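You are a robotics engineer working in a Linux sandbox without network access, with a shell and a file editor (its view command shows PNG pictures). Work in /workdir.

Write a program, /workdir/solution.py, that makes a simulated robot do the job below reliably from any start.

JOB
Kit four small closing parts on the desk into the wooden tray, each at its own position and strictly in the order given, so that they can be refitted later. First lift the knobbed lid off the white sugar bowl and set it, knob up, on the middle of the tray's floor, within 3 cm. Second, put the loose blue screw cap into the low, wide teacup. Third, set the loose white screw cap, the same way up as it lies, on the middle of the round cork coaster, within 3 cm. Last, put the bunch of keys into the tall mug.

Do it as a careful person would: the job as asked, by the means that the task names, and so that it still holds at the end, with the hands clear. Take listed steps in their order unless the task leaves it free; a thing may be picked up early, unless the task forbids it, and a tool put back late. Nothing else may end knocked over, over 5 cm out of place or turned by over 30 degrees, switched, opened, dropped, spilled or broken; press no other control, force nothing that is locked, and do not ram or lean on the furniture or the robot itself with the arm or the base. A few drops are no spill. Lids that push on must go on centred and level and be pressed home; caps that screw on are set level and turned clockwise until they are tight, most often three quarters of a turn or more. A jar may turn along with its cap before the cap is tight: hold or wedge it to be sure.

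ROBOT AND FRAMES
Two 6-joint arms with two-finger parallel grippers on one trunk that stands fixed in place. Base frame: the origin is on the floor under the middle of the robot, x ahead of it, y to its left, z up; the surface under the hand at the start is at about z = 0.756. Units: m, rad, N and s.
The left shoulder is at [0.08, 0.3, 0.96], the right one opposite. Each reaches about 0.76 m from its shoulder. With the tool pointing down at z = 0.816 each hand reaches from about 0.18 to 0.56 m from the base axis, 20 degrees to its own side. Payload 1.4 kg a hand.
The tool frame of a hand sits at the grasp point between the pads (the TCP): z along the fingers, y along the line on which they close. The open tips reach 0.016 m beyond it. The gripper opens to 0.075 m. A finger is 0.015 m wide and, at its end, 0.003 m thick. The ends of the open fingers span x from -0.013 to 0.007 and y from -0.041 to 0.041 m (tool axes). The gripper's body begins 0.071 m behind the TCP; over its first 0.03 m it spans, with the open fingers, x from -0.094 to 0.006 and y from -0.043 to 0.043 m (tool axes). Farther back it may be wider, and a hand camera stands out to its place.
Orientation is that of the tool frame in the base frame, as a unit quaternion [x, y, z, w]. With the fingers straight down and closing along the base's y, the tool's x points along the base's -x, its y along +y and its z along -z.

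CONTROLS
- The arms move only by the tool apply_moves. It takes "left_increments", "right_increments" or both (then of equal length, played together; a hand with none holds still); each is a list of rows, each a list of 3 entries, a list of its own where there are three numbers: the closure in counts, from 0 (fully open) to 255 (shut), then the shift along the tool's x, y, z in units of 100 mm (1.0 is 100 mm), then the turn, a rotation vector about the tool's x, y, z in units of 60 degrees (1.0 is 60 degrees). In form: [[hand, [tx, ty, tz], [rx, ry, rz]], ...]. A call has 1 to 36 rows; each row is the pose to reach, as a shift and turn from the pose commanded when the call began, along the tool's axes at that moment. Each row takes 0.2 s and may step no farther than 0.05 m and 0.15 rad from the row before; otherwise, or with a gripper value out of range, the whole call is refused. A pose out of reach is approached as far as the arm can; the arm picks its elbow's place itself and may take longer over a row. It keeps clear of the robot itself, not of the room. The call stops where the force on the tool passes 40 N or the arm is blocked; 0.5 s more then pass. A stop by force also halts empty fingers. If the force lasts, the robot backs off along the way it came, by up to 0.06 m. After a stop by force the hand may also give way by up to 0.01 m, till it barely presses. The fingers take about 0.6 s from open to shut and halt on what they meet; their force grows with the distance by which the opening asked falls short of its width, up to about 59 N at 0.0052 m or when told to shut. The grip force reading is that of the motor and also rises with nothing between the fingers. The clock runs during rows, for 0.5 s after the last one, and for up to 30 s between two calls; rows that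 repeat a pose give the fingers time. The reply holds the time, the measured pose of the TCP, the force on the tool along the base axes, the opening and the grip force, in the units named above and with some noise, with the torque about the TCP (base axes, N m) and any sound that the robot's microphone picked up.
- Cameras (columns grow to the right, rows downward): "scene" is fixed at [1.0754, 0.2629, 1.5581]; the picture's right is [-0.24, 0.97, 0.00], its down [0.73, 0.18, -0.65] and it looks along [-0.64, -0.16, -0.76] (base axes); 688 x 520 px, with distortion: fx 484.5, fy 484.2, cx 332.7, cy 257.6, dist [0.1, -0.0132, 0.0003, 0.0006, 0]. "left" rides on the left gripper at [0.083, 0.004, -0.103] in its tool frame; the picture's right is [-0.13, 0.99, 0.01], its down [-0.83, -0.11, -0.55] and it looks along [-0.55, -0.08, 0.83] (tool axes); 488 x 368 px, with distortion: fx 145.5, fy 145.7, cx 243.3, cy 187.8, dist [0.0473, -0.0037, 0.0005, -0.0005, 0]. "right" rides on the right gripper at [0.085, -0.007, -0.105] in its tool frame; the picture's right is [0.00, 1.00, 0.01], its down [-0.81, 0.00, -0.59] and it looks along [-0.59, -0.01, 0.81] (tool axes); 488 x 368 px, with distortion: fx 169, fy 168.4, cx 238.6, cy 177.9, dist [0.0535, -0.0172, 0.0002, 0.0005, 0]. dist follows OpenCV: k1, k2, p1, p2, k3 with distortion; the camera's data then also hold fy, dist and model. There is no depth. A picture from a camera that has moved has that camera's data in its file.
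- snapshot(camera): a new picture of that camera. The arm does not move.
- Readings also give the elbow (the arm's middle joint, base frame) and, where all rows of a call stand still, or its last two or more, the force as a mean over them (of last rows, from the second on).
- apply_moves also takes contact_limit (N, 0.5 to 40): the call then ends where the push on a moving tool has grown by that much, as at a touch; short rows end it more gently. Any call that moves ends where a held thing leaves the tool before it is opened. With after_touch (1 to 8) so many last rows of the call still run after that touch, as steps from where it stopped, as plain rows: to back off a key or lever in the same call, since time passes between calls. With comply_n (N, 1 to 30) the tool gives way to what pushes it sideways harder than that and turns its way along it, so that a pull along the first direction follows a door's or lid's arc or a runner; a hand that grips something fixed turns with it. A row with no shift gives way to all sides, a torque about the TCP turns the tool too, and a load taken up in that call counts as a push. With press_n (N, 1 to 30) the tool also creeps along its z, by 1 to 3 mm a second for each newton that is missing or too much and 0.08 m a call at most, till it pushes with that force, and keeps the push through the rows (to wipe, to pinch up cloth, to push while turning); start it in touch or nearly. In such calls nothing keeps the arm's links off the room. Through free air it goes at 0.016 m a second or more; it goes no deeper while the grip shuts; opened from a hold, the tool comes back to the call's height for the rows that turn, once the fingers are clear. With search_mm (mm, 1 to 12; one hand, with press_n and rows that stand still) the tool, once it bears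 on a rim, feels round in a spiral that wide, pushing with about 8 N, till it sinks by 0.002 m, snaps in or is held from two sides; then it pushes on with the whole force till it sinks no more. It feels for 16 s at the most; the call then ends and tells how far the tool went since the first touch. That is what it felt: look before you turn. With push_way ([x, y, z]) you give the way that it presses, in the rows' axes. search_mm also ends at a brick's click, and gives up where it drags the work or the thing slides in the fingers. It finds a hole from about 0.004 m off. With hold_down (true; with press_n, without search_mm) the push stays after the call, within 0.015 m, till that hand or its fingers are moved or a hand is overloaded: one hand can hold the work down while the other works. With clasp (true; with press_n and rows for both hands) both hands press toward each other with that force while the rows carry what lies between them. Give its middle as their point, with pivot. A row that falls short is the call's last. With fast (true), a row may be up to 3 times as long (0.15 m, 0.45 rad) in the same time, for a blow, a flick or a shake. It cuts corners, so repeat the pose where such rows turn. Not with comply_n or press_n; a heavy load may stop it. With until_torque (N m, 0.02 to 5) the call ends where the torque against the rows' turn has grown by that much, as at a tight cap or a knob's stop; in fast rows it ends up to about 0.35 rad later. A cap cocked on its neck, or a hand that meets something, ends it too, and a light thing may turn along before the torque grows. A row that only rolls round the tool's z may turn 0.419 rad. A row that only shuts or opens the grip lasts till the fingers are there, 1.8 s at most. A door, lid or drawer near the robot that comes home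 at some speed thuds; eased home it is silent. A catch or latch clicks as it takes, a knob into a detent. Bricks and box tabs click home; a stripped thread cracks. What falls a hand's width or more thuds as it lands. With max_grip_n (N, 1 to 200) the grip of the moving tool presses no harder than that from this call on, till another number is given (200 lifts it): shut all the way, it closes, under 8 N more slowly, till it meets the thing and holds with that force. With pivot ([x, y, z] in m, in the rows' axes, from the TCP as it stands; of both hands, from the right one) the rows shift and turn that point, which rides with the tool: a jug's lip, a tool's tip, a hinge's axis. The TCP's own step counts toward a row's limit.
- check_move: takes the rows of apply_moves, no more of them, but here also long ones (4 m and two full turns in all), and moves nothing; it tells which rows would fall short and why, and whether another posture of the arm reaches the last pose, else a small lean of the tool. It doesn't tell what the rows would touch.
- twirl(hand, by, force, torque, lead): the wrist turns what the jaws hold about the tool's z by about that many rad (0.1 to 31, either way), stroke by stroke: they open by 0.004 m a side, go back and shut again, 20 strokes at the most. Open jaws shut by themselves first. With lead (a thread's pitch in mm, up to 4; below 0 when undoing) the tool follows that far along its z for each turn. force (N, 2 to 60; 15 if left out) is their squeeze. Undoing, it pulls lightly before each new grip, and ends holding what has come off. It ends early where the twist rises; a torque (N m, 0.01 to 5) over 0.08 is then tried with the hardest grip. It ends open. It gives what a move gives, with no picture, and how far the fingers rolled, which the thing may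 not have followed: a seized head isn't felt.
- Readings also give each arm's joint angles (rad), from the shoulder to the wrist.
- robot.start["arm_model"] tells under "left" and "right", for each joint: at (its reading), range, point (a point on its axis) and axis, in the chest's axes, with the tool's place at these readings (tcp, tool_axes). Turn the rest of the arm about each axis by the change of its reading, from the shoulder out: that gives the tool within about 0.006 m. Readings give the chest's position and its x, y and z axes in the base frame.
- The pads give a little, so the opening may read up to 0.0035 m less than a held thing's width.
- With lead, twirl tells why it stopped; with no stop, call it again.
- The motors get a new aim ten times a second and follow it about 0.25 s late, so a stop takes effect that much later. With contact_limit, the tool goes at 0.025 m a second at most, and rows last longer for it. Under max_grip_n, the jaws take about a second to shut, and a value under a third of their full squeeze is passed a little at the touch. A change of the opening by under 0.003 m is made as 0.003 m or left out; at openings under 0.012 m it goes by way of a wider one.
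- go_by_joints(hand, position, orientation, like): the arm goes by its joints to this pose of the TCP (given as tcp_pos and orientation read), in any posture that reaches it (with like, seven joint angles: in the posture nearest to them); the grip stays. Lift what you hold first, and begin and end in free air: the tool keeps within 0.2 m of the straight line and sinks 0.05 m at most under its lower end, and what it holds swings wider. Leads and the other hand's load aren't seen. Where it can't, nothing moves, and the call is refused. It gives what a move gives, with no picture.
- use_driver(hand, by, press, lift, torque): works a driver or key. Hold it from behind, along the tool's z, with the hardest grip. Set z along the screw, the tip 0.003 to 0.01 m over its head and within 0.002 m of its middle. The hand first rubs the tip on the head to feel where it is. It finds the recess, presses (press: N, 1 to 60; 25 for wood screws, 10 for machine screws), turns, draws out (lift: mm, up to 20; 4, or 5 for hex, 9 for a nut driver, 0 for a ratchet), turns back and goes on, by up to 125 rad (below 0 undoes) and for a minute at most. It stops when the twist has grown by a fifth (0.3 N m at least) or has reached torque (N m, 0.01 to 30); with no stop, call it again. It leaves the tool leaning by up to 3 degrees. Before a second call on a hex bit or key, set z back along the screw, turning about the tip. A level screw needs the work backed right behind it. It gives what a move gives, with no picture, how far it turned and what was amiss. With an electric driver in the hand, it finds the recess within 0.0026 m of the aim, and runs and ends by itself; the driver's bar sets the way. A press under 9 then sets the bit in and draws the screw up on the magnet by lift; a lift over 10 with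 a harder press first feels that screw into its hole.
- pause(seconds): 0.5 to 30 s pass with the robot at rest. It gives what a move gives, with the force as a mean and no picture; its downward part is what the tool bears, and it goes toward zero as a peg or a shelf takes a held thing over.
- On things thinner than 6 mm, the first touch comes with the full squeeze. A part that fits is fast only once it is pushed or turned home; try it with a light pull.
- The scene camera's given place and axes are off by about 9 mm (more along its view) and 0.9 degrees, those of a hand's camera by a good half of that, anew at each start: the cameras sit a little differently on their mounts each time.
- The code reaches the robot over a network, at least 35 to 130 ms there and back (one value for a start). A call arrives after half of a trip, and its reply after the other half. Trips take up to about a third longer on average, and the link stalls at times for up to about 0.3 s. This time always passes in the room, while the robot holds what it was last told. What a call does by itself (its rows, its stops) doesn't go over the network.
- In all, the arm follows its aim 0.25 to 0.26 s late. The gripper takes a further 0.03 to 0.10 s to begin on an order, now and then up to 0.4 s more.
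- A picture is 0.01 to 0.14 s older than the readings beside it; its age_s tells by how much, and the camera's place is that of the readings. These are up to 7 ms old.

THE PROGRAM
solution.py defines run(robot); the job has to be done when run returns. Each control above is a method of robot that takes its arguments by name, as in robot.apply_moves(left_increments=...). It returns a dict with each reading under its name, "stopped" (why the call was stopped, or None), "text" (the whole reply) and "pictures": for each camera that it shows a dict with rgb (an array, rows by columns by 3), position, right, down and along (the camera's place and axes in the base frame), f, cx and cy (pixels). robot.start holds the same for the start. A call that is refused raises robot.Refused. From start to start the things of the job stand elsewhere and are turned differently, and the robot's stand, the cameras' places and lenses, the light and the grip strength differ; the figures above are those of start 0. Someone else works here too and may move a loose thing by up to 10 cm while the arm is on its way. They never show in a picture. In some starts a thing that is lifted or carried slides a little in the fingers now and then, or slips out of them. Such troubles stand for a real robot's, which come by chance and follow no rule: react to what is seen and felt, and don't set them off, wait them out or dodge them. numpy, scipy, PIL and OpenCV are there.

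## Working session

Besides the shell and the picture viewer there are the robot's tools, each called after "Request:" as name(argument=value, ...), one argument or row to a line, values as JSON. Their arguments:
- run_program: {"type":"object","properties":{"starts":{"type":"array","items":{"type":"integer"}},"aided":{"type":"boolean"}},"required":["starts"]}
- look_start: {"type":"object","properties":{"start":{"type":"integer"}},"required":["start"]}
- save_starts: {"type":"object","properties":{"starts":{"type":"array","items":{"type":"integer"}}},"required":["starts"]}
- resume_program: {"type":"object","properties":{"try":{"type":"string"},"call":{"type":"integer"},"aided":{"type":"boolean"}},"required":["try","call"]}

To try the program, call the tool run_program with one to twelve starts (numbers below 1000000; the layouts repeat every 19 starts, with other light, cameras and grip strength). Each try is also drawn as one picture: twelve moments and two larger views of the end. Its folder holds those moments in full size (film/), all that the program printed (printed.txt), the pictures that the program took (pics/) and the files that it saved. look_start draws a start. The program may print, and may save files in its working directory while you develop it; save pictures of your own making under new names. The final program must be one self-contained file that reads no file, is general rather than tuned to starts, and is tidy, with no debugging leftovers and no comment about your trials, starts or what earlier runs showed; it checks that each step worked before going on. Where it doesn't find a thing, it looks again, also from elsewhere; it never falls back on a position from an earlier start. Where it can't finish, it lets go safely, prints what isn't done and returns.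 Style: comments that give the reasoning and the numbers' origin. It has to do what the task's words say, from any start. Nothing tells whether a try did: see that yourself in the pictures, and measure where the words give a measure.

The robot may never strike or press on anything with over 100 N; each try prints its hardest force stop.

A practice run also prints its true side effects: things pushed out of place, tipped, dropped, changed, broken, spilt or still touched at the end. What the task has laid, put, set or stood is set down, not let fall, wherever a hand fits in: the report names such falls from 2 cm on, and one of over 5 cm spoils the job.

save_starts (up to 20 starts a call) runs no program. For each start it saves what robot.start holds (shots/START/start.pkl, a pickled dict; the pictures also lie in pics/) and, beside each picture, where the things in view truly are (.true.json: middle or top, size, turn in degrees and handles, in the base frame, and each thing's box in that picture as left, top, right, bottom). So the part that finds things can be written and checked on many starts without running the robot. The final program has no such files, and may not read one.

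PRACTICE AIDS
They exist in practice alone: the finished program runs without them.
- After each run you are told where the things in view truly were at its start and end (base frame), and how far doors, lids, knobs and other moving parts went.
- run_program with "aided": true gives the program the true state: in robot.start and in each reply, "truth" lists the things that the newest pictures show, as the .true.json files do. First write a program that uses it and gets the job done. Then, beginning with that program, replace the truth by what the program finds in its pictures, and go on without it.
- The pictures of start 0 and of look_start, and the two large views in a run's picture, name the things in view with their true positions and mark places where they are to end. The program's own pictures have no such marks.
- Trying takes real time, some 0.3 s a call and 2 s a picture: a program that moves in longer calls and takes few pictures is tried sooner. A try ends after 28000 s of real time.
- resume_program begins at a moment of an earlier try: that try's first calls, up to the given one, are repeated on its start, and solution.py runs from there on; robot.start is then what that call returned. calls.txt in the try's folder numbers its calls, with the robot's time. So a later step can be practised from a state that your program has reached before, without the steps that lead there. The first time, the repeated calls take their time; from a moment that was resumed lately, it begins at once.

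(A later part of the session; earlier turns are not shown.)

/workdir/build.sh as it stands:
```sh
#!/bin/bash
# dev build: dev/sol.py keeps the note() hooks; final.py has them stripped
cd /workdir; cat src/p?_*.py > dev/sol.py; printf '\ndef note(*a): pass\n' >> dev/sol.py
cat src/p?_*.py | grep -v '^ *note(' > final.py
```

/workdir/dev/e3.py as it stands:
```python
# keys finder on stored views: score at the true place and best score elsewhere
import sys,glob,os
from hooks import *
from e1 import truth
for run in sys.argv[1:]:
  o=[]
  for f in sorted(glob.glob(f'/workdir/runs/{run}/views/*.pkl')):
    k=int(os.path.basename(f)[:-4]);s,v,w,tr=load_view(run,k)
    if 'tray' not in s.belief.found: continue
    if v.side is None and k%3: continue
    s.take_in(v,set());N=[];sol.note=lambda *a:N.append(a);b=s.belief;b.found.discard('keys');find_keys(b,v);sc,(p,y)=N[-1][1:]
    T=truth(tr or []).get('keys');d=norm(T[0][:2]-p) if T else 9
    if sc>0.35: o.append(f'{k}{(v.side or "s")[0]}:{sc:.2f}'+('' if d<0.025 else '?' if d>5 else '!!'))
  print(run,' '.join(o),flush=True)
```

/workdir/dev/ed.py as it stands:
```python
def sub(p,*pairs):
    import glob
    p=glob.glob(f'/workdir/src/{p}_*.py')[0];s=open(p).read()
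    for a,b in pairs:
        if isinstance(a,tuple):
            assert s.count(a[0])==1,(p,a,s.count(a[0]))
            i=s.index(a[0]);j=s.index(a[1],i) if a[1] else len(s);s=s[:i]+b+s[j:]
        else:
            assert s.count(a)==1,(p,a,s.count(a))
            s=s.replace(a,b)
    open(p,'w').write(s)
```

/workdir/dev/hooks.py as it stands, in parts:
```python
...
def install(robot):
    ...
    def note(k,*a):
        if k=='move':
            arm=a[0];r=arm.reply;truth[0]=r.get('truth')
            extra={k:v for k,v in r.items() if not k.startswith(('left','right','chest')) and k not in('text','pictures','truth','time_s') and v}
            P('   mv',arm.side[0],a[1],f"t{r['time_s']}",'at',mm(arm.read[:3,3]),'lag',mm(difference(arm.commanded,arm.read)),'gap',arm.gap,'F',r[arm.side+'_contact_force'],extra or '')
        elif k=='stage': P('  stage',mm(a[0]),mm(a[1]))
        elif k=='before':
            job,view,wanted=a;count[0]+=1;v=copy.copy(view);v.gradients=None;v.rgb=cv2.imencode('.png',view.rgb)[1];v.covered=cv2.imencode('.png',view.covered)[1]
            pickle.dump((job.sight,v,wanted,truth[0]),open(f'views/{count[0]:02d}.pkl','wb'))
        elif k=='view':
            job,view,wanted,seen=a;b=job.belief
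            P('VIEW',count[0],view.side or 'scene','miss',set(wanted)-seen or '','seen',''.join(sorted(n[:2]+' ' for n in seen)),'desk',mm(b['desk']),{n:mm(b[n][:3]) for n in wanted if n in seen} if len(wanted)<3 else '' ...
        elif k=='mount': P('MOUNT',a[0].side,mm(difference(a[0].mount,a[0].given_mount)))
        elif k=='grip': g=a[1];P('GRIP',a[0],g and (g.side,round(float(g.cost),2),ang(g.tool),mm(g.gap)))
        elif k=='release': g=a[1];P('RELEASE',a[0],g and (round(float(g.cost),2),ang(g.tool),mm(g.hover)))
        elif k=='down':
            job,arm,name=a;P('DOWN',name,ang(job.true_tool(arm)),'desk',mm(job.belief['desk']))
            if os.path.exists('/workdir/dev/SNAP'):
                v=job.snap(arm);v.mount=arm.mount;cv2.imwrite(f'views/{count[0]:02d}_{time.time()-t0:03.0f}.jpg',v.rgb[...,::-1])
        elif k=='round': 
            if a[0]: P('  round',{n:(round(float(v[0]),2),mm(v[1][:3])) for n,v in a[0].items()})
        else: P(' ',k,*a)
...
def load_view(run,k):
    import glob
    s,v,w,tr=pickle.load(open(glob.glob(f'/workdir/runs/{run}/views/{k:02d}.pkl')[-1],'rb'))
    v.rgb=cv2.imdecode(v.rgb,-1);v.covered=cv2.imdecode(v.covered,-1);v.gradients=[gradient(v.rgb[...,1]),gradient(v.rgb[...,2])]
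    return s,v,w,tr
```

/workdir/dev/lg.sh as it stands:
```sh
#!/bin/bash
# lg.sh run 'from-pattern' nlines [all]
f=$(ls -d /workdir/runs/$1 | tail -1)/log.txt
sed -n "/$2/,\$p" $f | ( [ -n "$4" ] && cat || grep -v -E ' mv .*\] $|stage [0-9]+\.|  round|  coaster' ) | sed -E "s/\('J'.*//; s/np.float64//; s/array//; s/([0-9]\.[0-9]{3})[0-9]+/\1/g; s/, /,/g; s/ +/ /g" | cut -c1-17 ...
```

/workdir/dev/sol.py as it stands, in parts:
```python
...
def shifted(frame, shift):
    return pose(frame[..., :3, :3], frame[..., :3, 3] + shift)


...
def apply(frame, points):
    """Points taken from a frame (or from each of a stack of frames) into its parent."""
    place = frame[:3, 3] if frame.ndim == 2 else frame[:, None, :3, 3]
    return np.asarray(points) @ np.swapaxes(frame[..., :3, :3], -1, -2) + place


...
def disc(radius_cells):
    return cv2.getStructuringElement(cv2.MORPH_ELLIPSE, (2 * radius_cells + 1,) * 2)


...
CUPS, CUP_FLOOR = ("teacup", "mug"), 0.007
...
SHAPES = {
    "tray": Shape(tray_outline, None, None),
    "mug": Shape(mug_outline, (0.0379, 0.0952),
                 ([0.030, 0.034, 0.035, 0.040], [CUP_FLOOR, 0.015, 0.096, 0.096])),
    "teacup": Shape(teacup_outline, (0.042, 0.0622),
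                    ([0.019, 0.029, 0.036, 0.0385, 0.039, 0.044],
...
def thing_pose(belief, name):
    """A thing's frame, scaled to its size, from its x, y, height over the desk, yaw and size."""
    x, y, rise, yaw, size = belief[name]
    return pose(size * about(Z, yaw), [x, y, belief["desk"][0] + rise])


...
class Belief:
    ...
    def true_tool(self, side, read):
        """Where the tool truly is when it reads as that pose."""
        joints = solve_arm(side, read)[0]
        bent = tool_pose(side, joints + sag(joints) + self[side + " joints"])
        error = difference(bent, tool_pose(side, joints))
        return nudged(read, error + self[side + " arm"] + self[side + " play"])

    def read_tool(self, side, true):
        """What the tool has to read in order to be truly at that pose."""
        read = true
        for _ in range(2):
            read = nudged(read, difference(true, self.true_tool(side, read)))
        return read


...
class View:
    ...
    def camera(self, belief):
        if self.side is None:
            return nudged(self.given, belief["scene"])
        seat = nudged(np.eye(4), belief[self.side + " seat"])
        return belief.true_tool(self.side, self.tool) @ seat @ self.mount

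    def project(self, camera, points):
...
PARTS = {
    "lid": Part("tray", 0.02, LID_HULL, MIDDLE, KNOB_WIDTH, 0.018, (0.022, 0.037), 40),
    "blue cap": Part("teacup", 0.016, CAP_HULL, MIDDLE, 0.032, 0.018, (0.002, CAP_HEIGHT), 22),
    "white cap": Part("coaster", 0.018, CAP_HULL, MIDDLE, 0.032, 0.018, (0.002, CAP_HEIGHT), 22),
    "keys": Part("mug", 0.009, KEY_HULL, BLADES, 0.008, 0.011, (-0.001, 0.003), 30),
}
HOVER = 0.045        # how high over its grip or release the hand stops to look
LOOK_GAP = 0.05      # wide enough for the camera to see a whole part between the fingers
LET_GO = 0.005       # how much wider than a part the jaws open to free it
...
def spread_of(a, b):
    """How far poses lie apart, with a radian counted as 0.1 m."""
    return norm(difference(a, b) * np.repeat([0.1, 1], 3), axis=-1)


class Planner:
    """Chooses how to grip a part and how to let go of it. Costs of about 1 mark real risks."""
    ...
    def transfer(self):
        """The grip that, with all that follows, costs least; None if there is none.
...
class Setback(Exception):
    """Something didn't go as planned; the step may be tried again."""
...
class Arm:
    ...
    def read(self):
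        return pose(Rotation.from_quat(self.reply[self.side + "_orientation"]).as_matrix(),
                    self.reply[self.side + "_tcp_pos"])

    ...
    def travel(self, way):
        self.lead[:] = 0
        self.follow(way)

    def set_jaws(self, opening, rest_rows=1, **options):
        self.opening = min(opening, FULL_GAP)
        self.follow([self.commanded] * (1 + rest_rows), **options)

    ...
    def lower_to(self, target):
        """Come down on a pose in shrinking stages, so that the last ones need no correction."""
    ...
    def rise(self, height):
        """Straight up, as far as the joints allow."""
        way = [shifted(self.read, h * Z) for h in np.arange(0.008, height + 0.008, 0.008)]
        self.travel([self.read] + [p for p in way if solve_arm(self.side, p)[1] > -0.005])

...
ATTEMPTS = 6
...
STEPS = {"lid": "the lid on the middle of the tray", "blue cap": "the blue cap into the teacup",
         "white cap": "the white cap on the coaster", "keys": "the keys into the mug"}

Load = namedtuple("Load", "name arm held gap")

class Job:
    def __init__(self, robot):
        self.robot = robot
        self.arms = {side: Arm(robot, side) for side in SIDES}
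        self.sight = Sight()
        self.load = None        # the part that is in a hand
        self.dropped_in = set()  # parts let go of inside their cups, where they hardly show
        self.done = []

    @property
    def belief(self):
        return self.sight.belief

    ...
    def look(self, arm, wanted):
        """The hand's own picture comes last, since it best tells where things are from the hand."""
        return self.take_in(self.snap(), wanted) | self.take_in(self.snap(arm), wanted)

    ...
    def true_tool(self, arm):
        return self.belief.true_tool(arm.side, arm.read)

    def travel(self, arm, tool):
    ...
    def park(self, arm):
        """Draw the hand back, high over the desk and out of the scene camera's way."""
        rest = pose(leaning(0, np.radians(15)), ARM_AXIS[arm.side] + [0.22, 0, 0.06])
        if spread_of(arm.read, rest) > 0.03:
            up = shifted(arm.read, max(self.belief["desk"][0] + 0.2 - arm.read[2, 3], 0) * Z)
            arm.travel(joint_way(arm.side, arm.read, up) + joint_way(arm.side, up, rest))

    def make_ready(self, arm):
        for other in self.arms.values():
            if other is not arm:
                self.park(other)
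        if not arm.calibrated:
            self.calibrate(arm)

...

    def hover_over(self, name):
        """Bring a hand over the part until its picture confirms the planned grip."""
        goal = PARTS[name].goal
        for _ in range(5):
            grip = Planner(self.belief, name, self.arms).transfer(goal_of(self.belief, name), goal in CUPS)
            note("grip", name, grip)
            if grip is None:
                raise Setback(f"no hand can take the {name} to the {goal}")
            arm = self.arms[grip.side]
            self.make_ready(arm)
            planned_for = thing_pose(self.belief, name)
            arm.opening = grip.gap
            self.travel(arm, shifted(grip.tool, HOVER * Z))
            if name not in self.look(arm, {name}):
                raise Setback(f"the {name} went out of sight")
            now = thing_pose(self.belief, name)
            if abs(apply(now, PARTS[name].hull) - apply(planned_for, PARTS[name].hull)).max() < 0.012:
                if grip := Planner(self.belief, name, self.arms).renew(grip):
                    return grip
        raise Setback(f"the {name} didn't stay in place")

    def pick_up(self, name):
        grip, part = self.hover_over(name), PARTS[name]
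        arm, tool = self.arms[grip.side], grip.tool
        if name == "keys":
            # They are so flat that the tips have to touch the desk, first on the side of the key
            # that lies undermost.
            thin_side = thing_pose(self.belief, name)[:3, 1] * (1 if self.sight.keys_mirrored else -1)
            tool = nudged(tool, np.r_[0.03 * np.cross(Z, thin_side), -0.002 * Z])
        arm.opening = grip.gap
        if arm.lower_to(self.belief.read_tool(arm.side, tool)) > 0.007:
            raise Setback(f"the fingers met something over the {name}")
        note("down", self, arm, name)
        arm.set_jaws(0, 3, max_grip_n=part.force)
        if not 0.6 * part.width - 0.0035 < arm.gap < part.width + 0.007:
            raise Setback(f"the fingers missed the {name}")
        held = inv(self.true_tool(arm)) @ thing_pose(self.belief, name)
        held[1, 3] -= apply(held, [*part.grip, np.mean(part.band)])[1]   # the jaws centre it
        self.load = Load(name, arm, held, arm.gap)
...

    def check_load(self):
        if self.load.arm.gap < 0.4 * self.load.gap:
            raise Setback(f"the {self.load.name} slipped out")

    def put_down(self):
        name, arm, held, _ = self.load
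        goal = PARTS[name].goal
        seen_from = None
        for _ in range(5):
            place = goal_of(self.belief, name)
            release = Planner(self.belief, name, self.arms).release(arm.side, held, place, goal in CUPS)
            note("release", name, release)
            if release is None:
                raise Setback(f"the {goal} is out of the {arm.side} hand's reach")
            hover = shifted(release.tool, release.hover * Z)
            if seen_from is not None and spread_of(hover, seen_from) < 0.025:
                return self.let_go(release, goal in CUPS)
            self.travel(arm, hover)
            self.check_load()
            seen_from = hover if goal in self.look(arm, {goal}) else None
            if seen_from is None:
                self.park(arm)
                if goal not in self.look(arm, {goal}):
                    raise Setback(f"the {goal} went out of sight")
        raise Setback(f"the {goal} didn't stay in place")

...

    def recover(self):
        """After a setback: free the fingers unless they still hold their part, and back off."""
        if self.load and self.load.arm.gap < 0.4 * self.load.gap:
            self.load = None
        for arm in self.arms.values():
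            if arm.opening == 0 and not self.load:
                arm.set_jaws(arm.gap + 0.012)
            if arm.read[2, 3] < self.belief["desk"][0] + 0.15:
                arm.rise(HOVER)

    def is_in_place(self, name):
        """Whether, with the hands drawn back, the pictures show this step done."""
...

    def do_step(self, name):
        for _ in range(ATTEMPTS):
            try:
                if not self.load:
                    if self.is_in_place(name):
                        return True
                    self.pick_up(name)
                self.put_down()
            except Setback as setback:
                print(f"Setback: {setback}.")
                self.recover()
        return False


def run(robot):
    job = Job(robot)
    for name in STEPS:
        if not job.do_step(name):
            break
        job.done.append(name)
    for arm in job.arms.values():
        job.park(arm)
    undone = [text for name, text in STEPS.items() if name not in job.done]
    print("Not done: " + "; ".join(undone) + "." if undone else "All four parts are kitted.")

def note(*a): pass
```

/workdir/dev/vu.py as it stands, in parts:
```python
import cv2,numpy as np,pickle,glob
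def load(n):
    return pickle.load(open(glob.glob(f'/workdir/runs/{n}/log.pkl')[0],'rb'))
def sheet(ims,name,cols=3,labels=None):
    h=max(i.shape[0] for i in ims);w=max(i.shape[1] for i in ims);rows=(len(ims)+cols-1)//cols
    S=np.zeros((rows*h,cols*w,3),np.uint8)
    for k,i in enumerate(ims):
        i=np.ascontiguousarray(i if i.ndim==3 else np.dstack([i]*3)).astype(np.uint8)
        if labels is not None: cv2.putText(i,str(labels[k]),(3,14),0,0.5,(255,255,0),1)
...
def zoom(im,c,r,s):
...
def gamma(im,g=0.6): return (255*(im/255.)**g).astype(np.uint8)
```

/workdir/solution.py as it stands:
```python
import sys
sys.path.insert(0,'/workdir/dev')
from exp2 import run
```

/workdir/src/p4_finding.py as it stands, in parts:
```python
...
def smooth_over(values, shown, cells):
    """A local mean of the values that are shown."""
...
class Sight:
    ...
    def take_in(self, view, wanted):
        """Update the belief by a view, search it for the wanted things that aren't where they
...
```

View /workdir/v/a.png

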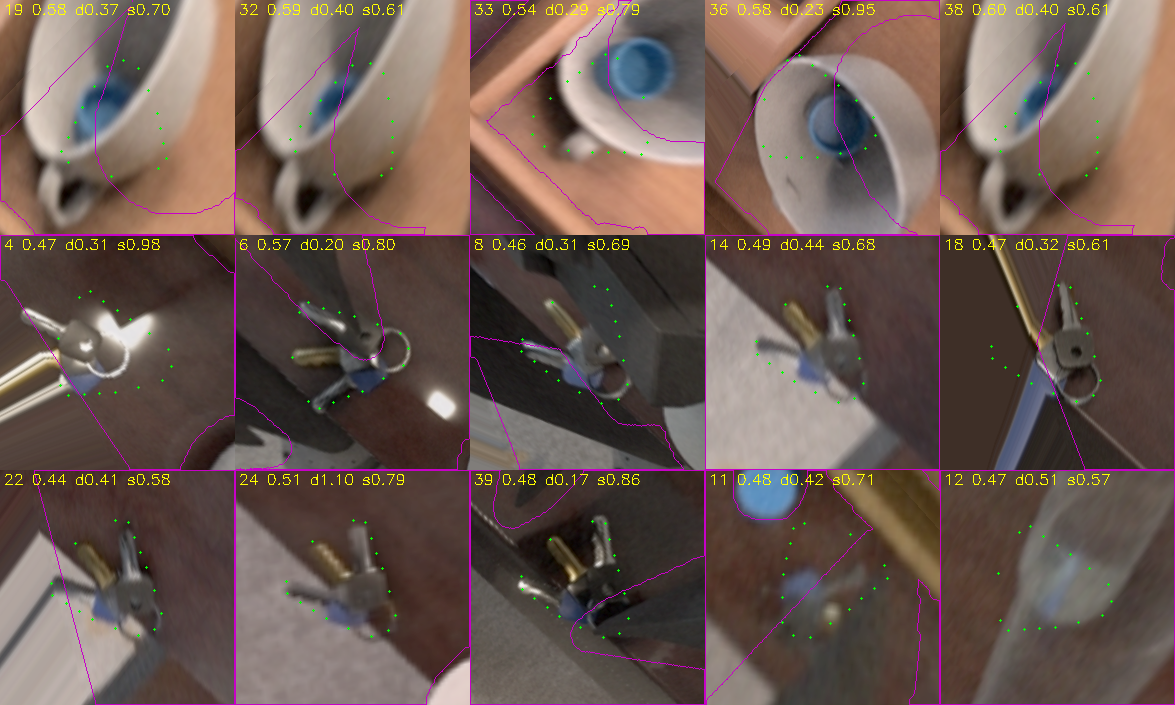

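```bash
cd /workdir/dev; cp ../src/p4_finding.py /tmp/p4.bak; python3 - <<'E'
from ed import sub
sub('p4',(('def small_blue_patches','def match_keys'),''),
('''    filled = np.where(shown[..., None], rgb, smooth_over(rgb, shown, 0.015 / grid.cell))
''','''    # Patches that are less red than the wood nearby and broader than the keys' heads are something
    # else: the floor beyond the desk's edge, a cloth or a glare.
    tint = np.log(cv2.GaussianBlur(rgb, (0, 0), 0.001 / grid.cell) + np.float32(12))
    redness = tint[..., 0] - tint[..., 1]
    reddest = cv2.dilate(smooth_over(redness, shown, 0.008 / grid.cell), np.ones((round(0.12 / grid.cell),) * 2))
    shown &= cv2.morphologyEx((redness < reddest - 0.15).astype(np.uint8), cv2.MORPH_OPEN,
                              disc(round(0.024 / grid.cell))) == 0
    filled = np.where(shown[..., None], rgb, smooth_over(rgb, shown, 0.015 / grid.cell))
'''),
('''    cover = cv2.filter2D(small_blue_patches(rgb, grid.cell) * shown, cv2.CV_32F, window) * grid.cell ** 2
''','''    cover = cv2.filter2D(np.float32(shown & (tint[..., 2] > tint[..., 0] + 0.15)), -1, window) * grid.cell ** 2
'''))
E
cd /workdir; ./build.sh; cd dev; export OMP_NUM_THREADS=1; (python3 e3.py 008_start0 008_start1 008_start2 > /tmp/a.txt 2>&1 &  (python3 e3.py 008_start7 010_start15; python3 e1.py $(seq 0 19) | sed -E 's/ [0-9]+s miss.*(keys [0-9.]+ kyaw [-0-9.]+).*( k[0-9.]+).*/ \1\2/' | tr '\n' ';') > /tmp/b.txt 2>&1; wait); cat /tmp/a.txt /tmp/b.txt
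```

```text
008_start0 9s:0.78 11r:0.48 13r:0.74 15r:0.49 17r:0.45 18s:0.78 24s:0.78 27l:0.78 30s:0.35!!
008_start1 2l:0.62 3l:0.64 4l:0.75 9s:0.77 15r:0.57 18s:0.78 24s:0.78 27r:0.50 30r:0.72
008_start2 3l:0.77 4l:0.75 6l:0.60 9s:0.77 18s:0.77? 24s:0.78 27l:0.54
008_start7 2r:0.35!! 3r:0.73 4r:0.76 9s:0.62 15s:0.62 17l:0.80 18l:0.78 24s:0.62
010_start15 2l:0.77 3l:0.76 4l:0.47 8l:0.46 9l:0.46 10l:0.46 11l:0.46 15r:0.53 16l:0.47 18l:0.47 24s:0.40!! 39l:0.48 45s:0.39!!
0 keys 1.7 kyaw 3.0 k0.78;1 keys 3.6 kyaw 2.0 k0.77;2 keys 2.0 kyaw 2.0 k0.58;3 keys 2.9 kyaw 1.0 k0.74;4 5s miss {'keys'} blue 3.2 bowl 2.8 coas 1.5 lid 3.1 mug 2.3 teac 0.4 whit 3.2 | c0.84 k0.34 m0.61 t0.69 l0.70 b0.72 w0.73;5 keys 1.6 kyaw 2.0 k0.78;6 keys 1.7 kyaw -1.0 k0.80;7 keys 1.1 kyaw 1.0 k0.62;8 keys 0.1 kyaw 0.0 k0.69;9 keys 2.6 kyaw -1.0 k0.73;10 keys 1.9 kyaw 3.0 k0.77;11 keys 1.0 kyaw 1.0 k0.80;12 keys 3.2 kyaw 1.0 k0.78;13 5s miss {'keys'} blue 0.4 bowl 1.0 coas 0.9 lid 1.2 mug 0.5 teac 0.9 whit 1.0 | c0.93 k0.00 m0.67 t0.76 l0.74 b0.72 w0.73;14 keys 0.8 kyaw 2.0 k0.79;15 keys 1.9 kyaw -2.0 k0.78;16 keys 0.9 kyaw 2.0 k0.77;17 keys 2.1 kyaw 4.0 k0.77;18 keys 3.2 kyaw 0.0 k0.71;19 keys 1.2 kyaw 3.0 k0.79;
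```

```bash
cd /workdir/dev; cp /tmp/p4.bak ../src/p4_finding.py; ./lg.sh 008_start7 'RELEASE blue' 40 all | cut -c1-150 | head -40; ./lg.sh 009_start2 'GRIP' 40 all | grep -E 'stage|mv r' | cut -c1-130 | head -30
```

```text
 104 RELEASE blue cap (0.45,'lean 16 head 21 at [504.9,-129.0,799.4]',68.1)
 108 mv r 9 t94.4 at [505.5,-130.0,870.4] lag [1.9,6.7,4.7,1.8,0.4,-2.6] gap 0.031 F [-9.9,-3.9,-1.5] 
 109 VIEW 13 scene miss seen bo li mu te tr wh desk [759.2] {'teacup': [510.0,-127.0,8.6]} 
 110 VIEW 14 right miss seen bo te tr wh desk [759.2] {'teacup': [510.0,-127.2,8.6]} 
 110 RELEASE blue cap (0.19,'lean 16 head 21 at [504.8,-129.2,799.5]',68.0)
 112 mv r 1 t96.2 at [506.2,-130.4,872.5] lag [1.7,12.2,1.4,1.3,-0.5,-2.1] gap 0.031 F [-0.7,-0.1,0.0] 
 113 mv r 1 t97.0 at [507.3,-131.0,871.1] lag [3.1,14.0,2.8,1.4,-0.4,-2.8] gap 0.031 F [-5.0,-1.0,-0.9] 
 113 stage 71.6 [0.2,0.1,-0.7]
 114 mv r 2 t98.2 at [509.4,-131.2,841.2] lag [1.7,11.7,0.5,-0.7,-0.2,-4.5] gap 0.031 F [-9.7,-3.2,-0.3] 
 115 mv r 1 t99.0 at [508.2,-131.4,837.7] lag [4.3,7.7,-0.2,-1.4,0.3,-3.4] gap 0.031 F [0.6,1.2,1.7] 
 115 stage 40.0 [-0.7,0.5,1.1]
 116 mv r 1 t99.7 at [508.3,-130.6,823.9] lag [1.7,10.8,-1.2,-2.3,-0.0,-6.6] gap 0.031 F [-1.1,0.6,0.9] 
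 117 mv r 1 t100.5 at [507.5,-130.6,820.6] lag [-1.2,15.9,-2.3,-2.3,-0.4,-6.4] gap 0.031 F [0.6,-0.5,2.4] 
 117 stage 22.0 [-0.0,-0.3,0.2]
 118 mv r 1 t101.3 at [506.6,-131.1,811.0] lag [-1.2,15.9,-2.3,-1.4,0.1,-7.8] gap 0.031 F [0.0,-0.8,1.4] 
 119 mv r 1 t102.1 at [505.0,-129.9,805.9] lag [0.6,7.7,-7.2,1.0,-0.9,-3.9] gap 0.031 F [-9.9,-4.6,1.0] 
 119 stage 11.0 [2.5,-1.0,3.9]
 120 mv r 1 t102.9 at [508.3,-130.8,805.9] lag [0.7,7.2,-8.1,0.2,-1.0,-6.0] gap 0.031 F [-4.0,-0.2,1.3] 
 120 stage 5.0 [-0.8,-0.1,-2.1]
 121 mv r 1 t103.7 at [509.0,-130.0,800.3] lag [-0.3,12.6,-8.9,-1.4,-1.9,-7.5] gap 0.031 F [-0.2,0.5,2.0] 
 122 mv r 1 t104.6 at [507.3,-131.3,796.8] lag [-4.4,9.5,-6.4,-1.2,-1.5,-5.5] gap 0.031 F [-4.3,-0.8,1.5] 
 122 stage 0 [0.2,0.4,2.0]
 122 DOWN blue cap lean 16 head 21 at [504.7,-129.6,797.5] desk [759.2]
 124 mv r 4 t106.2 at [508.5,-130.5,797.3] lag [-7.5,15.0,-4.5,-2.4,-2.3,-6.0] gap 0.035 F [-0.9,-0.4,1.7] 
 124 DOWN blue cap lean 16 head 21 at [505.8,-128.8,798.0] desk [759.2]
 128 mv r 10 t108.8 at [503.0,-132.8,853.0] lag [14.1,-34.4,-1.0,5.5,2.3,16.3] gap 0.035 F [-0.7,-0.5,-4.1] 
 131 mv r 15 t112.4 at [280.4,-300.4,1019.9] lag [5.9,-3.2,0.8,-0.4,0.4,0.1] gap 0.038 F [3.8,0.6,2.9] 
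 133 VIEW 15 scene miss {'blue cap','teacup'} seen bo li mu tr wh desk [759.2] {} 
 134 coaster 0.840 [0.677 0.104]
 134 keys 0.693 [([0.443,0.116]),(3.246),False]
 134 VIEW 16 scene miss {'teacup'} seen bo co ke li mu tr wh desk [759.2] 
 134 off white cap 0.165
 135 GRIP white cap ('left',1.79,'lean 44 head -30 at [615.3,263.1,777.9]',50.3)
 137 mv l 2 t115.5 at [281.1,301.4,1021.0] lag [-7.7,-3.2,-3.0,-1.1,-1.4,-1.0] gap 0.075 F [1.6,0.1,1.4] 
 139 mv l 13 t118.8 at [488.2,40.9,966.5] lag [-5.2,2.1,1.1,0.3,-1.6,-3.8] gap 0.075 F [-10.7,6.2,-4.6] 
 143 mv l 17 t123.0 at [487.9,40.6,961.6] lag [1.0,-4.8,-8.2,0.7,-1.3,1.1] gap 0.075 F [3.7,-1.0,1.4] 
 145 mv l 9 t125.5 at [487.6,38.6,956.9] lag [-14.1,-8.5,9.7,1.1,0.6,5.8] gap 0.075 F [2.7,-1.8,0.8] 
 147 MOUNT left [-4.2,0.3,3.7,-2.3,1.6,-4.2]
 148 VIEW 17 left miss seen bo li tr wh desk [758.3] {} 
 148 VIEW 18 left miss seen li mu tr desk [758.5] {} 
```

```bash
cd /workdir/dev; python3 - <<'E'
from ed import sub
sub('p7',('''Load = namedtuple("Load", "name arm held gap")''','''# held: the part's pose in the tool.    origin: the tool's pose when it took the part.
Load = namedtuple("Load", "name arm held gap origin")'''),
('        self.done = []\n',''),
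(('    def hover_over','    def check_load'),'''    def hover_over(self, name):
        """Bring a hand over the part until its picture confirms the plan: a grip and a stopover."""
        hull = PARTS[name].hull
        for _ in range(5):
            planner = Planner(self.belief, name, self.arms)
            grip, stopover = planner.transfer()
            note("grip", name, grip, stopover)
            if grip is None:
                raise Setback(f"no hand can take the {name} to the {PARTS[name].goal}")
            arm = self.arms[grip.hold.side]
            self.make_ready(arm)
            arm.opening = LOOK_GAP
            self.travel(arm, shifted(grip.tool, HOVER * Z))
            if name not in self.look(arm, {name}):
                raise Setback(f"the {name} went out of sight")
            now = Planner(self.belief, name, self.arms)
            if abs(apply(now.thing, hull) - apply(planner.thing, hull)).max() < 0.012:
                if grip := now.grip(grip.hold):
                    return grip, stopover
        raise Setback(f"the {name} didn't stay in place")

    def pick_up(self, name, grip):
        part, arm = PARTS[name], self.arms[grip.hold.side]
        arm.opening = grip.gap
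        if arm.lower_to(self.belief.read_tool(arm.side, grip.tool)) > 0.007:
            raise Setback(f"the fingers met something over the {name}")
        note("down", self, arm, name)
        arm.set_jaws(0, 3, max_grip_n=part.force)
        if not 0.5 * part.width < arm.gap < part.width + 0.005:
            raise Setback(f"the fingers missed the {name}")
        held = inv(self.true_tool(arm)) @ thing_pose(self.belief, name)
        held[1, 3] -= apply(held, [*grip.hold.spot, np.mean(part.band)])[1]   # the jaws centre it
        self.load = Load(name, arm, held, arm.gap, grip.tool)
        self.belief.found.discard(name)
        arm.rise(HOVER)
        self.check_load()

'''),
(('    def put_down','    def recover'),'''    def deliver(self):
        """Carry the load over its goal, and let go once the pictures from there confirm the goal."""
        name, arm, held, *_ = self.load
        goal = PARTS[name].goal
        seen_from = None
        for _ in range(5):
            release = Planner(self.belief, name, self.arms).release(arm.side, held)
            note("release", name, release)
            if release is None:
                self.set_aside(self.load.origin)
                raise Setback(f"the {goal} is out of the {arm.side} hand's reach")
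            hover = shifted(release.tool, release.hover * Z)
            if seen_from is not None and spread_of(hover, seen_from) < 0.025:
                return self.let_go(release.tool, release.hover, goal in CUPS)
            self.travel(arm, hover)
            self.check_load()
            seen_from = hover if goal in self.look(arm, {goal}) else None
            if seen_from is None:
                self.park(arm)
                if goal not in self.look(arm, {goal}):
                    raise Setback(f"the {goal} went out of sight")
        raise Setback(f"the {goal} didn't stay in place")

    def set_aside(self, tool):
        """Set the load down short of its goal."""
        self.travel(self.load.arm, shifted(tool, HOVER * Z))
        self.check_load()
        self.let_go(tool, HOVER, False)

    def let_go(self, tool, way_up, in_cup):
        name, arm, _, gap, _ = self.load
        # On a flat goal, aim a little low: the soft arm then sets the part down with a light touch.
        short = arm.lower_to(self.belief.read_tool(arm.side, shifted(tool, 0 if in_cup else -0.001 * Z)))
        self.check_load()
        if short > 0.015:
            raise Setback(f"the {name} met something on the way down")
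        note("down", self, arm, name)
        for _ in range(4):
            arm.set_jaws(gap + 0.002 + LET_GO, 3)   # the pads give by about 0.002
            if not in_cup or arm.gap > arm.opening - 0.0015:
                break
            # The fingers are wedged against the cup and would lift it: open them higher up.
            arm.set_jaws(gap - 0.002, 3)
            arm.rise(0.008)
        self.load = None
        if in_cup:
            self.dropped_in.add(name)
        note("down", self, arm, name)
        arm.rise(way_up)

'''),
(('    def do_step',None),'''    def do_step(self, name):
        """Work on one part until it is seen in its place; False if the attempts run out."""
        for attempts_left in range(ATTEMPTS, -1, -1):
            try:
                if not self.load and self.is_in_place(name):
                    return True
                if attempts_left:
                    self.move_part(name)
                elif self.load:
                    self.set_aside(self.load.origin)
            except Setback as setback:
                print(f"Setback: {setback}.")
                self.recover()
        return False

    def move_part(self, name):
        stopover = None
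        if not self.load:
            grip, stopover = self.hover_over(name)
            self.pick_up(name, grip)
        if stopover is None:
            self.deliver()
        else:
            self.set_aside(stopover)


def run(robot):
    job = Job(robot)
    done = list(itertools.takewhile(job.do_step, STEPS))
    for arm in job.arms.values():
        job.park(arm)
    undone = [text for name, text in STEPS.items() if name not in done]
    print("Not done: " + "; ".join(undone) + "." if undone else "All four parts are kitted.")
'''))
s=open('hooks.py').read()
s=s.replace("g and (g.side,round(float(g.cost),2),ang(g.tool),mm(g.gap)))","g and (g.hold.side,round(float(g.cost),2),round(np.degrees(g.hold.angle)),ang(g.tool),mm(g.gap)),'' if a[2] is None else 'STOP '+ang(a[2]))")
open('hooks.py','w').write(s)
E
cd /workdir; ./build.sh; touch dev/SNAP; printf "import sys\nsys.path.insert(0,'/workdir/dev')\nfrom hooks import run\n" > solution.py
```

```text
(no output)
```

Request:
run_program(
  starts=[0,7,15,3],
  aided=true,
)

```text
start 0: the program ran to its end; ended at 215 s after 173 calls; force stops 0; side effects: none; picture: runs/012_start0/film.png
truly, at the start (base frame, m): sugar bowl lid middle [0.479, 0.268, 0.832], turned 44.0 degrees; wooden tray middle [0.593, 0.041, 0.787], turned -132.0 degrees; bottle cap middle [0.34, 0.068, 0.763], turned 143.0 degrees; teacup middle [0.477, -0.043, 0.796], turned 138.0 degrees; bottle cap middle [0.573, 0.34, 0.763], turned 136.0 degrees; coaster middle [0.634, 0.192, 0.768], turned 138.0 degrees; bunch of keys middle [0.362, 0.151, 0.759], turned 9.0 degrees; mug middle [0.718, 0.103, 0.812], turned 138.0 degrees; sugar bowl middle [0.479, 0.268, 0.788], turned 150.0 degrees; used glass middle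 [0.499, -0.287, 0.806], turned 170.0 degrees; crumpled tissue middle [0.409, -0.382, 0.767]; crumpled tissue middle [0.427, -0.183, 0.769]; leftover water bottle middle [0.544, -0.415, 0.862], turned -120.0 degrees; bottle cap middle [0.544, -0.415, 0.965], turned -120.0 degrees; crumpled tissue middle [0.232, -0.417, 0.767]; empty drink can middle [0.673, -0.431, 0.818], turned -94.0 degrees
truly, at the end (base frame, m): sugar bowl lid middle [0.595, 0.04, 0.783], turned 24.0 degrees; wooden tray middle [0.593, 0.041, 0.787], turned -132.0 degrees; bottle cap middle [0.488, -0.05, 0.779], turned 132.0 degrees; teacup middle [0.477, -0.043, 0.796], turned 138.0 degrees; bottle cap middle [0.635, 0.191, 0.778], turned 176.0 degrees; coaster middle [0.634, 0.192, 0.768], turned 138.0 degrees; bunch of keys middle [0.736, 0.094, 0.804], turned -20.0 degrees; mug middle [0.718, 0.103, 0.812], turned 138.0 degrees; crumpled tissue middle [0.232, -0.417, 0.767]; bottle cap middle [0.544, -0.415, 0.965], turned -120.0 degrees; crumpled tissue middle [0.409, -0.382, 0.767]; sugar bowl middle [0.478, 0.269, 0.788], turned 151.0 degrees; crumpled tissue middle [0.427, -0.183, 0.769]; used glass middle [0.499, -0.287, 0.806], turned 170.0 degrees; leftover water bottle middle [0.544, -0.415, 0.862], turned -120.0 degrees; crumpled tissue middle [0.267, -0.602, 0.767]
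truly, parts that move: desk left drawer slides from 0 (shut) to 350 (open) mm: 0 at the start, 0 to 0 on the way, 0 at the end
All four parts are kitted.

start 7: the program ran to its end; ended at 218 s after 177 calls; force stops 0; side effects: none; picture: runs/012_start7/film.png
truly, at the start (base frame, m): sugar bowl lid middle [0.529, 0.182, 0.835], turned 134.0 degrees; wooden tray middle [0.627, -0.045, 0.79], turned -136.0 degrees; bottle cap middle [0.369, 0.001, 0.766], turned 129.0 degrees; teacup middle [0.503, -0.118, 0.799], turned 134.0 degrees; bottle cap middle [0.625, 0.258, 0.766], turned 133.0 degrees; coaster middle [0.68, 0.103, 0.771], turned 134.0 degrees; bunch of keys middle [0.448, 0.118, 0.763], turned -171.0 degrees; mug middle [0.757, 0.007, 0.816], turned 134.0 degrees; crumpled tissue middle [0.442, -0.253, 0.772]; used glass middle [0.513, -0.361, 0.809], turned 149.0 degrees; crumpled tissue middle [0.407, -0.45, 0.771]; sugar bowl middle [0.529, 0.182, 0.792], turned 134.0 degrees; leftover water bottle middle [0.559, -0.493, 0.866], turned -131.0 degrees; crumpled tissue middle [0.228, -0.469, 0.771]; bottle cap middle [0.559, -0.493, 0.969], turned -131.0 degrees; empty water bottle middle [0.464, -0.624, 0.866], turned -162.0 degrees
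truly, at the end (base frame, m): sugar bowl lid middle [0.629, -0.036, 0.786], turned 117.0 degrees; wooden tray middle [0.627, -0.045, 0.79], turned -136.0 degrees; bottle cap middle [0.51, -0.127, 0.782], turned 113.0 degrees; teacup middle [0.503, -0.118, 0.799], turned 134.0 degrees; bottle cap middle [0.669, 0.108, 0.781], turned 168.0 degrees; coaster middle [0.68, 0.103, 0.771], turned 134.0 degrees; bunch of keys middle [0.77, 0.0, 0.799], turned -51.0 degrees; mug middle [0.757, 0.007, 0.816], turned 134.0 degrees; crumpled tissue middle [0.442, -0.253, 0.772]; crumpled tissue middle [0.228, -0.469, 0.771]; crumpled tissue middle [0.407, -0.45, 0.771]; used glass middle [0.513, -0.361, 0.809], turned 149.0 degrees; bottle cap middle [0.559, -0.493, 0.969], turned -131.0 degrees; sugar bowl middle [0.529, 0.181, 0.792], turned 134.0 degrees; leftover water bottle middle [0.559, -0.493, 0.866], turned -131.0 degrees; empty water bottle middle [0.464, -0.624, 0.866], turned -162.0 degrees
truly, parts that move: desk left drawer slides from 0 (shut) to 350 (open) mm: 0 at the start, 0 to 0 on the way, 0 at the end; kettle lid turns from 0 (shut) to 82 (open) degrees: -0 at the start, -0 to -0 on the way, -0 at the end
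Setback: no hand can take the keys to the mug.
Setback: no hand can take the keys to the mug.
Setback: no hand can take the keys to the mug.
Setback: no hand can take the keys to the mug.
Setback: no hand can take the keys to the mug.
Not done: the keys into the mug.

start 15: the program ran to its end; ended at 281 s after 213 calls; force stops 0; side effects: none; picture: runs/012_start15/film.png
truly, at the start (base frame, m): sugar bowl lid middle [0.484, 0.233, 0.83], turned 26.0 degrees; wooden tray middle [0.577, -0.014, 0.785], turned -137.0 degrees; bottle cap middle [0.329, 0.041, 0.761], turned 131.0 degrees; teacup middle [0.453, -0.085, 0.794], turned 133.0 degrees; bottle cap middle [0.601, 0.294, 0.761], turned 127.0 degrees; coaster middle [0.633, 0.133, 0.766], turned 133.0 degrees; bunch of keys middle [0.369, 0.151, 0.758], turned 173.0 degrees; mug middle [0.708, 0.036, 0.811], turned 133.0 degrees; used glass middle [0.452, -0.34, 0.804], turned -170.0 degrees; crumpled tissue middle [0.389, -0.219, 0.767]; sugar bowl middle [0.484, 0.233, 0.787], turned 140.0 degrees; crumpled tissue middle [0.352, -0.415, 0.765]; leftover water bottle middle [0.502, -0.46, 0.861], turned -130.0 degrees; bottle cap middle [0.502, -0.46, 0.964], turned -130.0 degrees; empty drink can middle [0.615, -0.506, 0.809], turned -124.0 degrees; empty water bottle middle [0.517, -0.603, 0.861], turned 150.0 degrees
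truly, at the end (base frame, m): sugar bowl lid middle [0.578, -0.014, 0.781], turned 1.0 degrees; wooden tray middle [0.577, -0.014, 0.785], turned -137.0 degrees; bottle cap middle [0.459, -0.094, 0.777], turned 108.0 degrees; teacup middle [0.453, -0.085, 0.794], turned 133.0 degrees; bottle cap middle [0.633, 0.132, 0.776], turned 131.0 degrees; coaster middle [0.633, 0.133, 0.766], turned 133.0 degrees; bunch of keys middle [0.725, 0.026, 0.802], turned -29.0 degrees; mug middle [0.708, 0.036, 0.811], turned 133.0 degrees; bottle cap middle [0.502, -0.46, 0.964], turned -130.0 degrees; crumpled tissue middle [0.389, -0.219, 0.767]; used glass middle [0.452, -0.34, 0.804], turned -170.0 degrees; crumpled tissue middle [0.352, -0.415, 0.765]; crumpled tissue middle [0.172, -0.432, 0.765]; sugar bowl middle [0.483, 0.233, 0.787], turned 139.0 degrees; leftover water bottle middle [0.502, -0.46, 0.861], turned -130.0 degrees; crumpled tissue middle [0.188, -0.62, 0.766]
truly, parts that move: desk left drawer slides from 0 (shut) to 350 (open) mm: 0 at the start, 0 to 0 on the way, 0 at the end
All four parts are kitted.

start 3: the program ran to its end; ended at 203 s after 170 calls; force stops 0; side effects: none; picture: runs/012_start3/film.png
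truly, at the start (base frame, m): sugar bowl lid middle [0.41, -0.036, 0.844], turned 164.0 degrees; wooden tray middle [0.637, 0.033, 0.799], turned -50.0 degrees; bottle cap middle [0.559, -0.215, 0.775], turned -136.0 degrees; teacup middle [0.704, -0.094, 0.808], turned -140.0 degrees; bottle cap middle [0.338, 0.066, 0.775], turned -141.0 degrees; coaster middle [0.493, 0.094, 0.78], turned -140.0 degrees; bunch of keys middle [0.469, -0.138, 0.771], turned 70.0 degrees; mug middle [0.592, 0.166, 0.825], turned -140.0 degrees; teaspoon middle [0.422, 0.293, 0.775], turned -122.0 degrees; blue cleaning cloth middle [0.362, 0.409, 0.779], its own corners [[0.375, 0.505, 0.771], [0.366, 0.502, 0.777], [0.347, 0.508, 0.778], [0.377, 0.503, 0.786]], 29% lying open; desk left drawer middle [0.238, 0.348, 0.666], slid to 0.0 (shut 0.0, open 0.35); sugar bowl middle [0.41, -0.036, 0.801], turned -152.0 degrees; sponge middle [0.238, 0.507, 0.784]; kettle middle [0.569, 0.545, 0.882], turned 130.0 degrees; kettle lid middle [0.586, 0.523, 0.983], turned to -0.0 degrees (shut 0.0, open 82.0); kettle base middle [0.589, 0.521, 0.78], turned 130.0 degrees
truly, at the end (base frame, m): sugar bowl lid middle [0.639, 0.026, 0.795], turned -158.0 degrees; wooden tray middle [0.637, 0.033, 0.799], turned -50.0 degrees; bottle cap middle [0.711, -0.085, 0.791], turned -126.0 degrees; teacup middle [0.704, -0.094, 0.808], turned -139.0 degrees; bottle cap middle [0.488, 0.095, 0.79], turned -147.0 degrees; coaster middle [0.493, 0.094, 0.78], turned -140.0 degrees; bunch of keys middle [0.6, 0.178, 0.807], turned 35.0 degrees; mug middle [0.592, 0.166, 0.825], turned -140.0 degrees; blue cleaning cloth middle [0.362, 0.409, 0.779], its own corners [[0.375, 0.505, 0.771], [0.366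, 0.502, 0.777], [0.347, 0.508, 0.778], [0.377, 0.503, 0.786]], 29% lying open; teaspoon middle [0.422, 0.293, 0.775], turned -122.0 degrees; sponge middle [0.238, 0.507, 0.784]; spray bottle trigger middle [0.165, 0.622, 0.993], turned to -0.0 degrees (shut 0.0, open 20.0); spray bottle middle [0.157, 0.586, 0.903], turned -102.0 degrees; desk left drawer middle [0.238, 0.348, 0.666], slid to 0.0 (shut 0.0, open 0.35); sugar bowl middle [0.41, -0.036, 0.801], turned -152.0 degrees; kettle lid middle [0.586, 0.523, 0.983], turned to -0.0 degrees (shut 0.0, open 82.0)
truly, parts that move: desk left drawer slides from 0 (shut) to 350 (open) mm: 0 at the start, 0 to 0 on the way, 0 at the end; kettle lid turns from 0 (shut) to 82 (open) degrees: -0 at the start, -0 to -0 on the way, -0 at the end; spray bottle trigger turns from 0 (shut) to 20 (open) degrees: -0 at the start, -0 to -0 on the way, -0 at the end; table lamp switch slides from 0 (shut) to 2 (open) mm: -0 at the start, -0 to -0 on the way, -0 at the end
All four parts are kitted.
```

```bash
cd /workdir/dev; ./lg.sh 012_start7 'GRIP keys' 24 | cut -c1-140; cat > e5.py <<'E'
# crops of the cups in the last scene view and in hand snapshots after release
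import sys,glob,os
from hooks import *
from vu import *
ims=[];L=[]
for run in sys.argv[1:]:
    ks=[int(os.path.basename(f)[:-4]) for f in sorted(glob.glob(f'/workdir/runs/{run}/views/*.pkl'))]
    for k in ks[::-1]:
        s,v,w,tr=load_view(run,k)
        if v.side is None: break
    s.take_in(v,set());b=s.belief
    for c in CUPS:
        p=v.project(v.camera(b),apply(thing_pose(b,c),SHAPES[c].rim[1]*Z));ims.append(zoom(v.rgb,p,36,2.5));L.append(run[4:])
sheet(ims,'a',8,L)
E
python3 e5.py 012_start0 012_start7 012_start15 012_start3; python3 - <<'E'
import glob,cv2
from vu import *
ims=[]
for r in (0,7,15,3):
    f=sorted(glob.glob(f'/workdir/runs/012_start{r}/views/*.jpg'))
    ims+=[gamma(cv2.imread(x)[40:300,90:400,::-1],0.75) for x in f[-3:]]
sheet(ims,'b',6)
E
```

```text
 183 GRIP keys ('left',2.35,35,'lean 0 head -139 at [430.3,91.0,773.2]',19.0) 
 188 keys 0.700 [([0.444,0.115]),(3.246)]
 188 VIEW 26 scene miss seen bo ke li mu te tr wh desk [758.2] {'keys': [444.7,115.7,0.0]} 
 190 keys 0.763 [([0.445,0.118]),(3.316)]
 190 VIEW 27 left miss seen ke tr desk [758.7] {'keys': [445.7,118.7,0.0]} 
 197 stage 0 [-0.1,-0.4,-1.7]
 197 DOWN keys lean 0 head -135 at [433.2,93.4,775.4] desk [758.7]
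 202 RELEASE keys (1.6,'lean 80 head -3 at [754.8,24.8,878.1]',58.7)
 210 VIEW 28 scene miss seen bo mu te tr wh desk [758.7] {'mug': [767.4,-5.2,8.9]} 
 211 VIEW 29 left miss {'mug'} seen tr desk [758.7] {} 
 212 RELEASE keys (1.42,'lean 80 head -3 at [753.6,20.7,877.3]',59.5)
 222 stage 0 [-1.1,-0.1,0.2]
 222 DOWN keys lean 80 head -3 at [754.7,20.8,877.1] desk [758.7]
 224 DOWN keys lean 80 head -3 at [753.6,20.1,875.7] desk [758.7]
 233 keys 0.554 [([ 0.572,-0.478]),(3.909)]
 233 VIEW 30 scene miss seen bo ke li mu te tr wh desk [758.7] {'mug': [767.2,-5.2,9.0],'keys': [572.1,-479.0,0.0]} 
 233 off keys 0.512
 233 GRIP keys None 
 236 keys 0.562 [([ 0.571,-0.478]),(3.979)]
 236 VIEW 31 scene miss seen bo co ke li mu te tr wh desk [758.7] 
 236 off keys 0.512
 236 GRIP keys None 
 238 keys 0.557 [([ 0.572,-0.478]),(3.909)]
 238 VIEW 32 scene miss seen bo co ke li mu te tr wh desk [758.7] 
```

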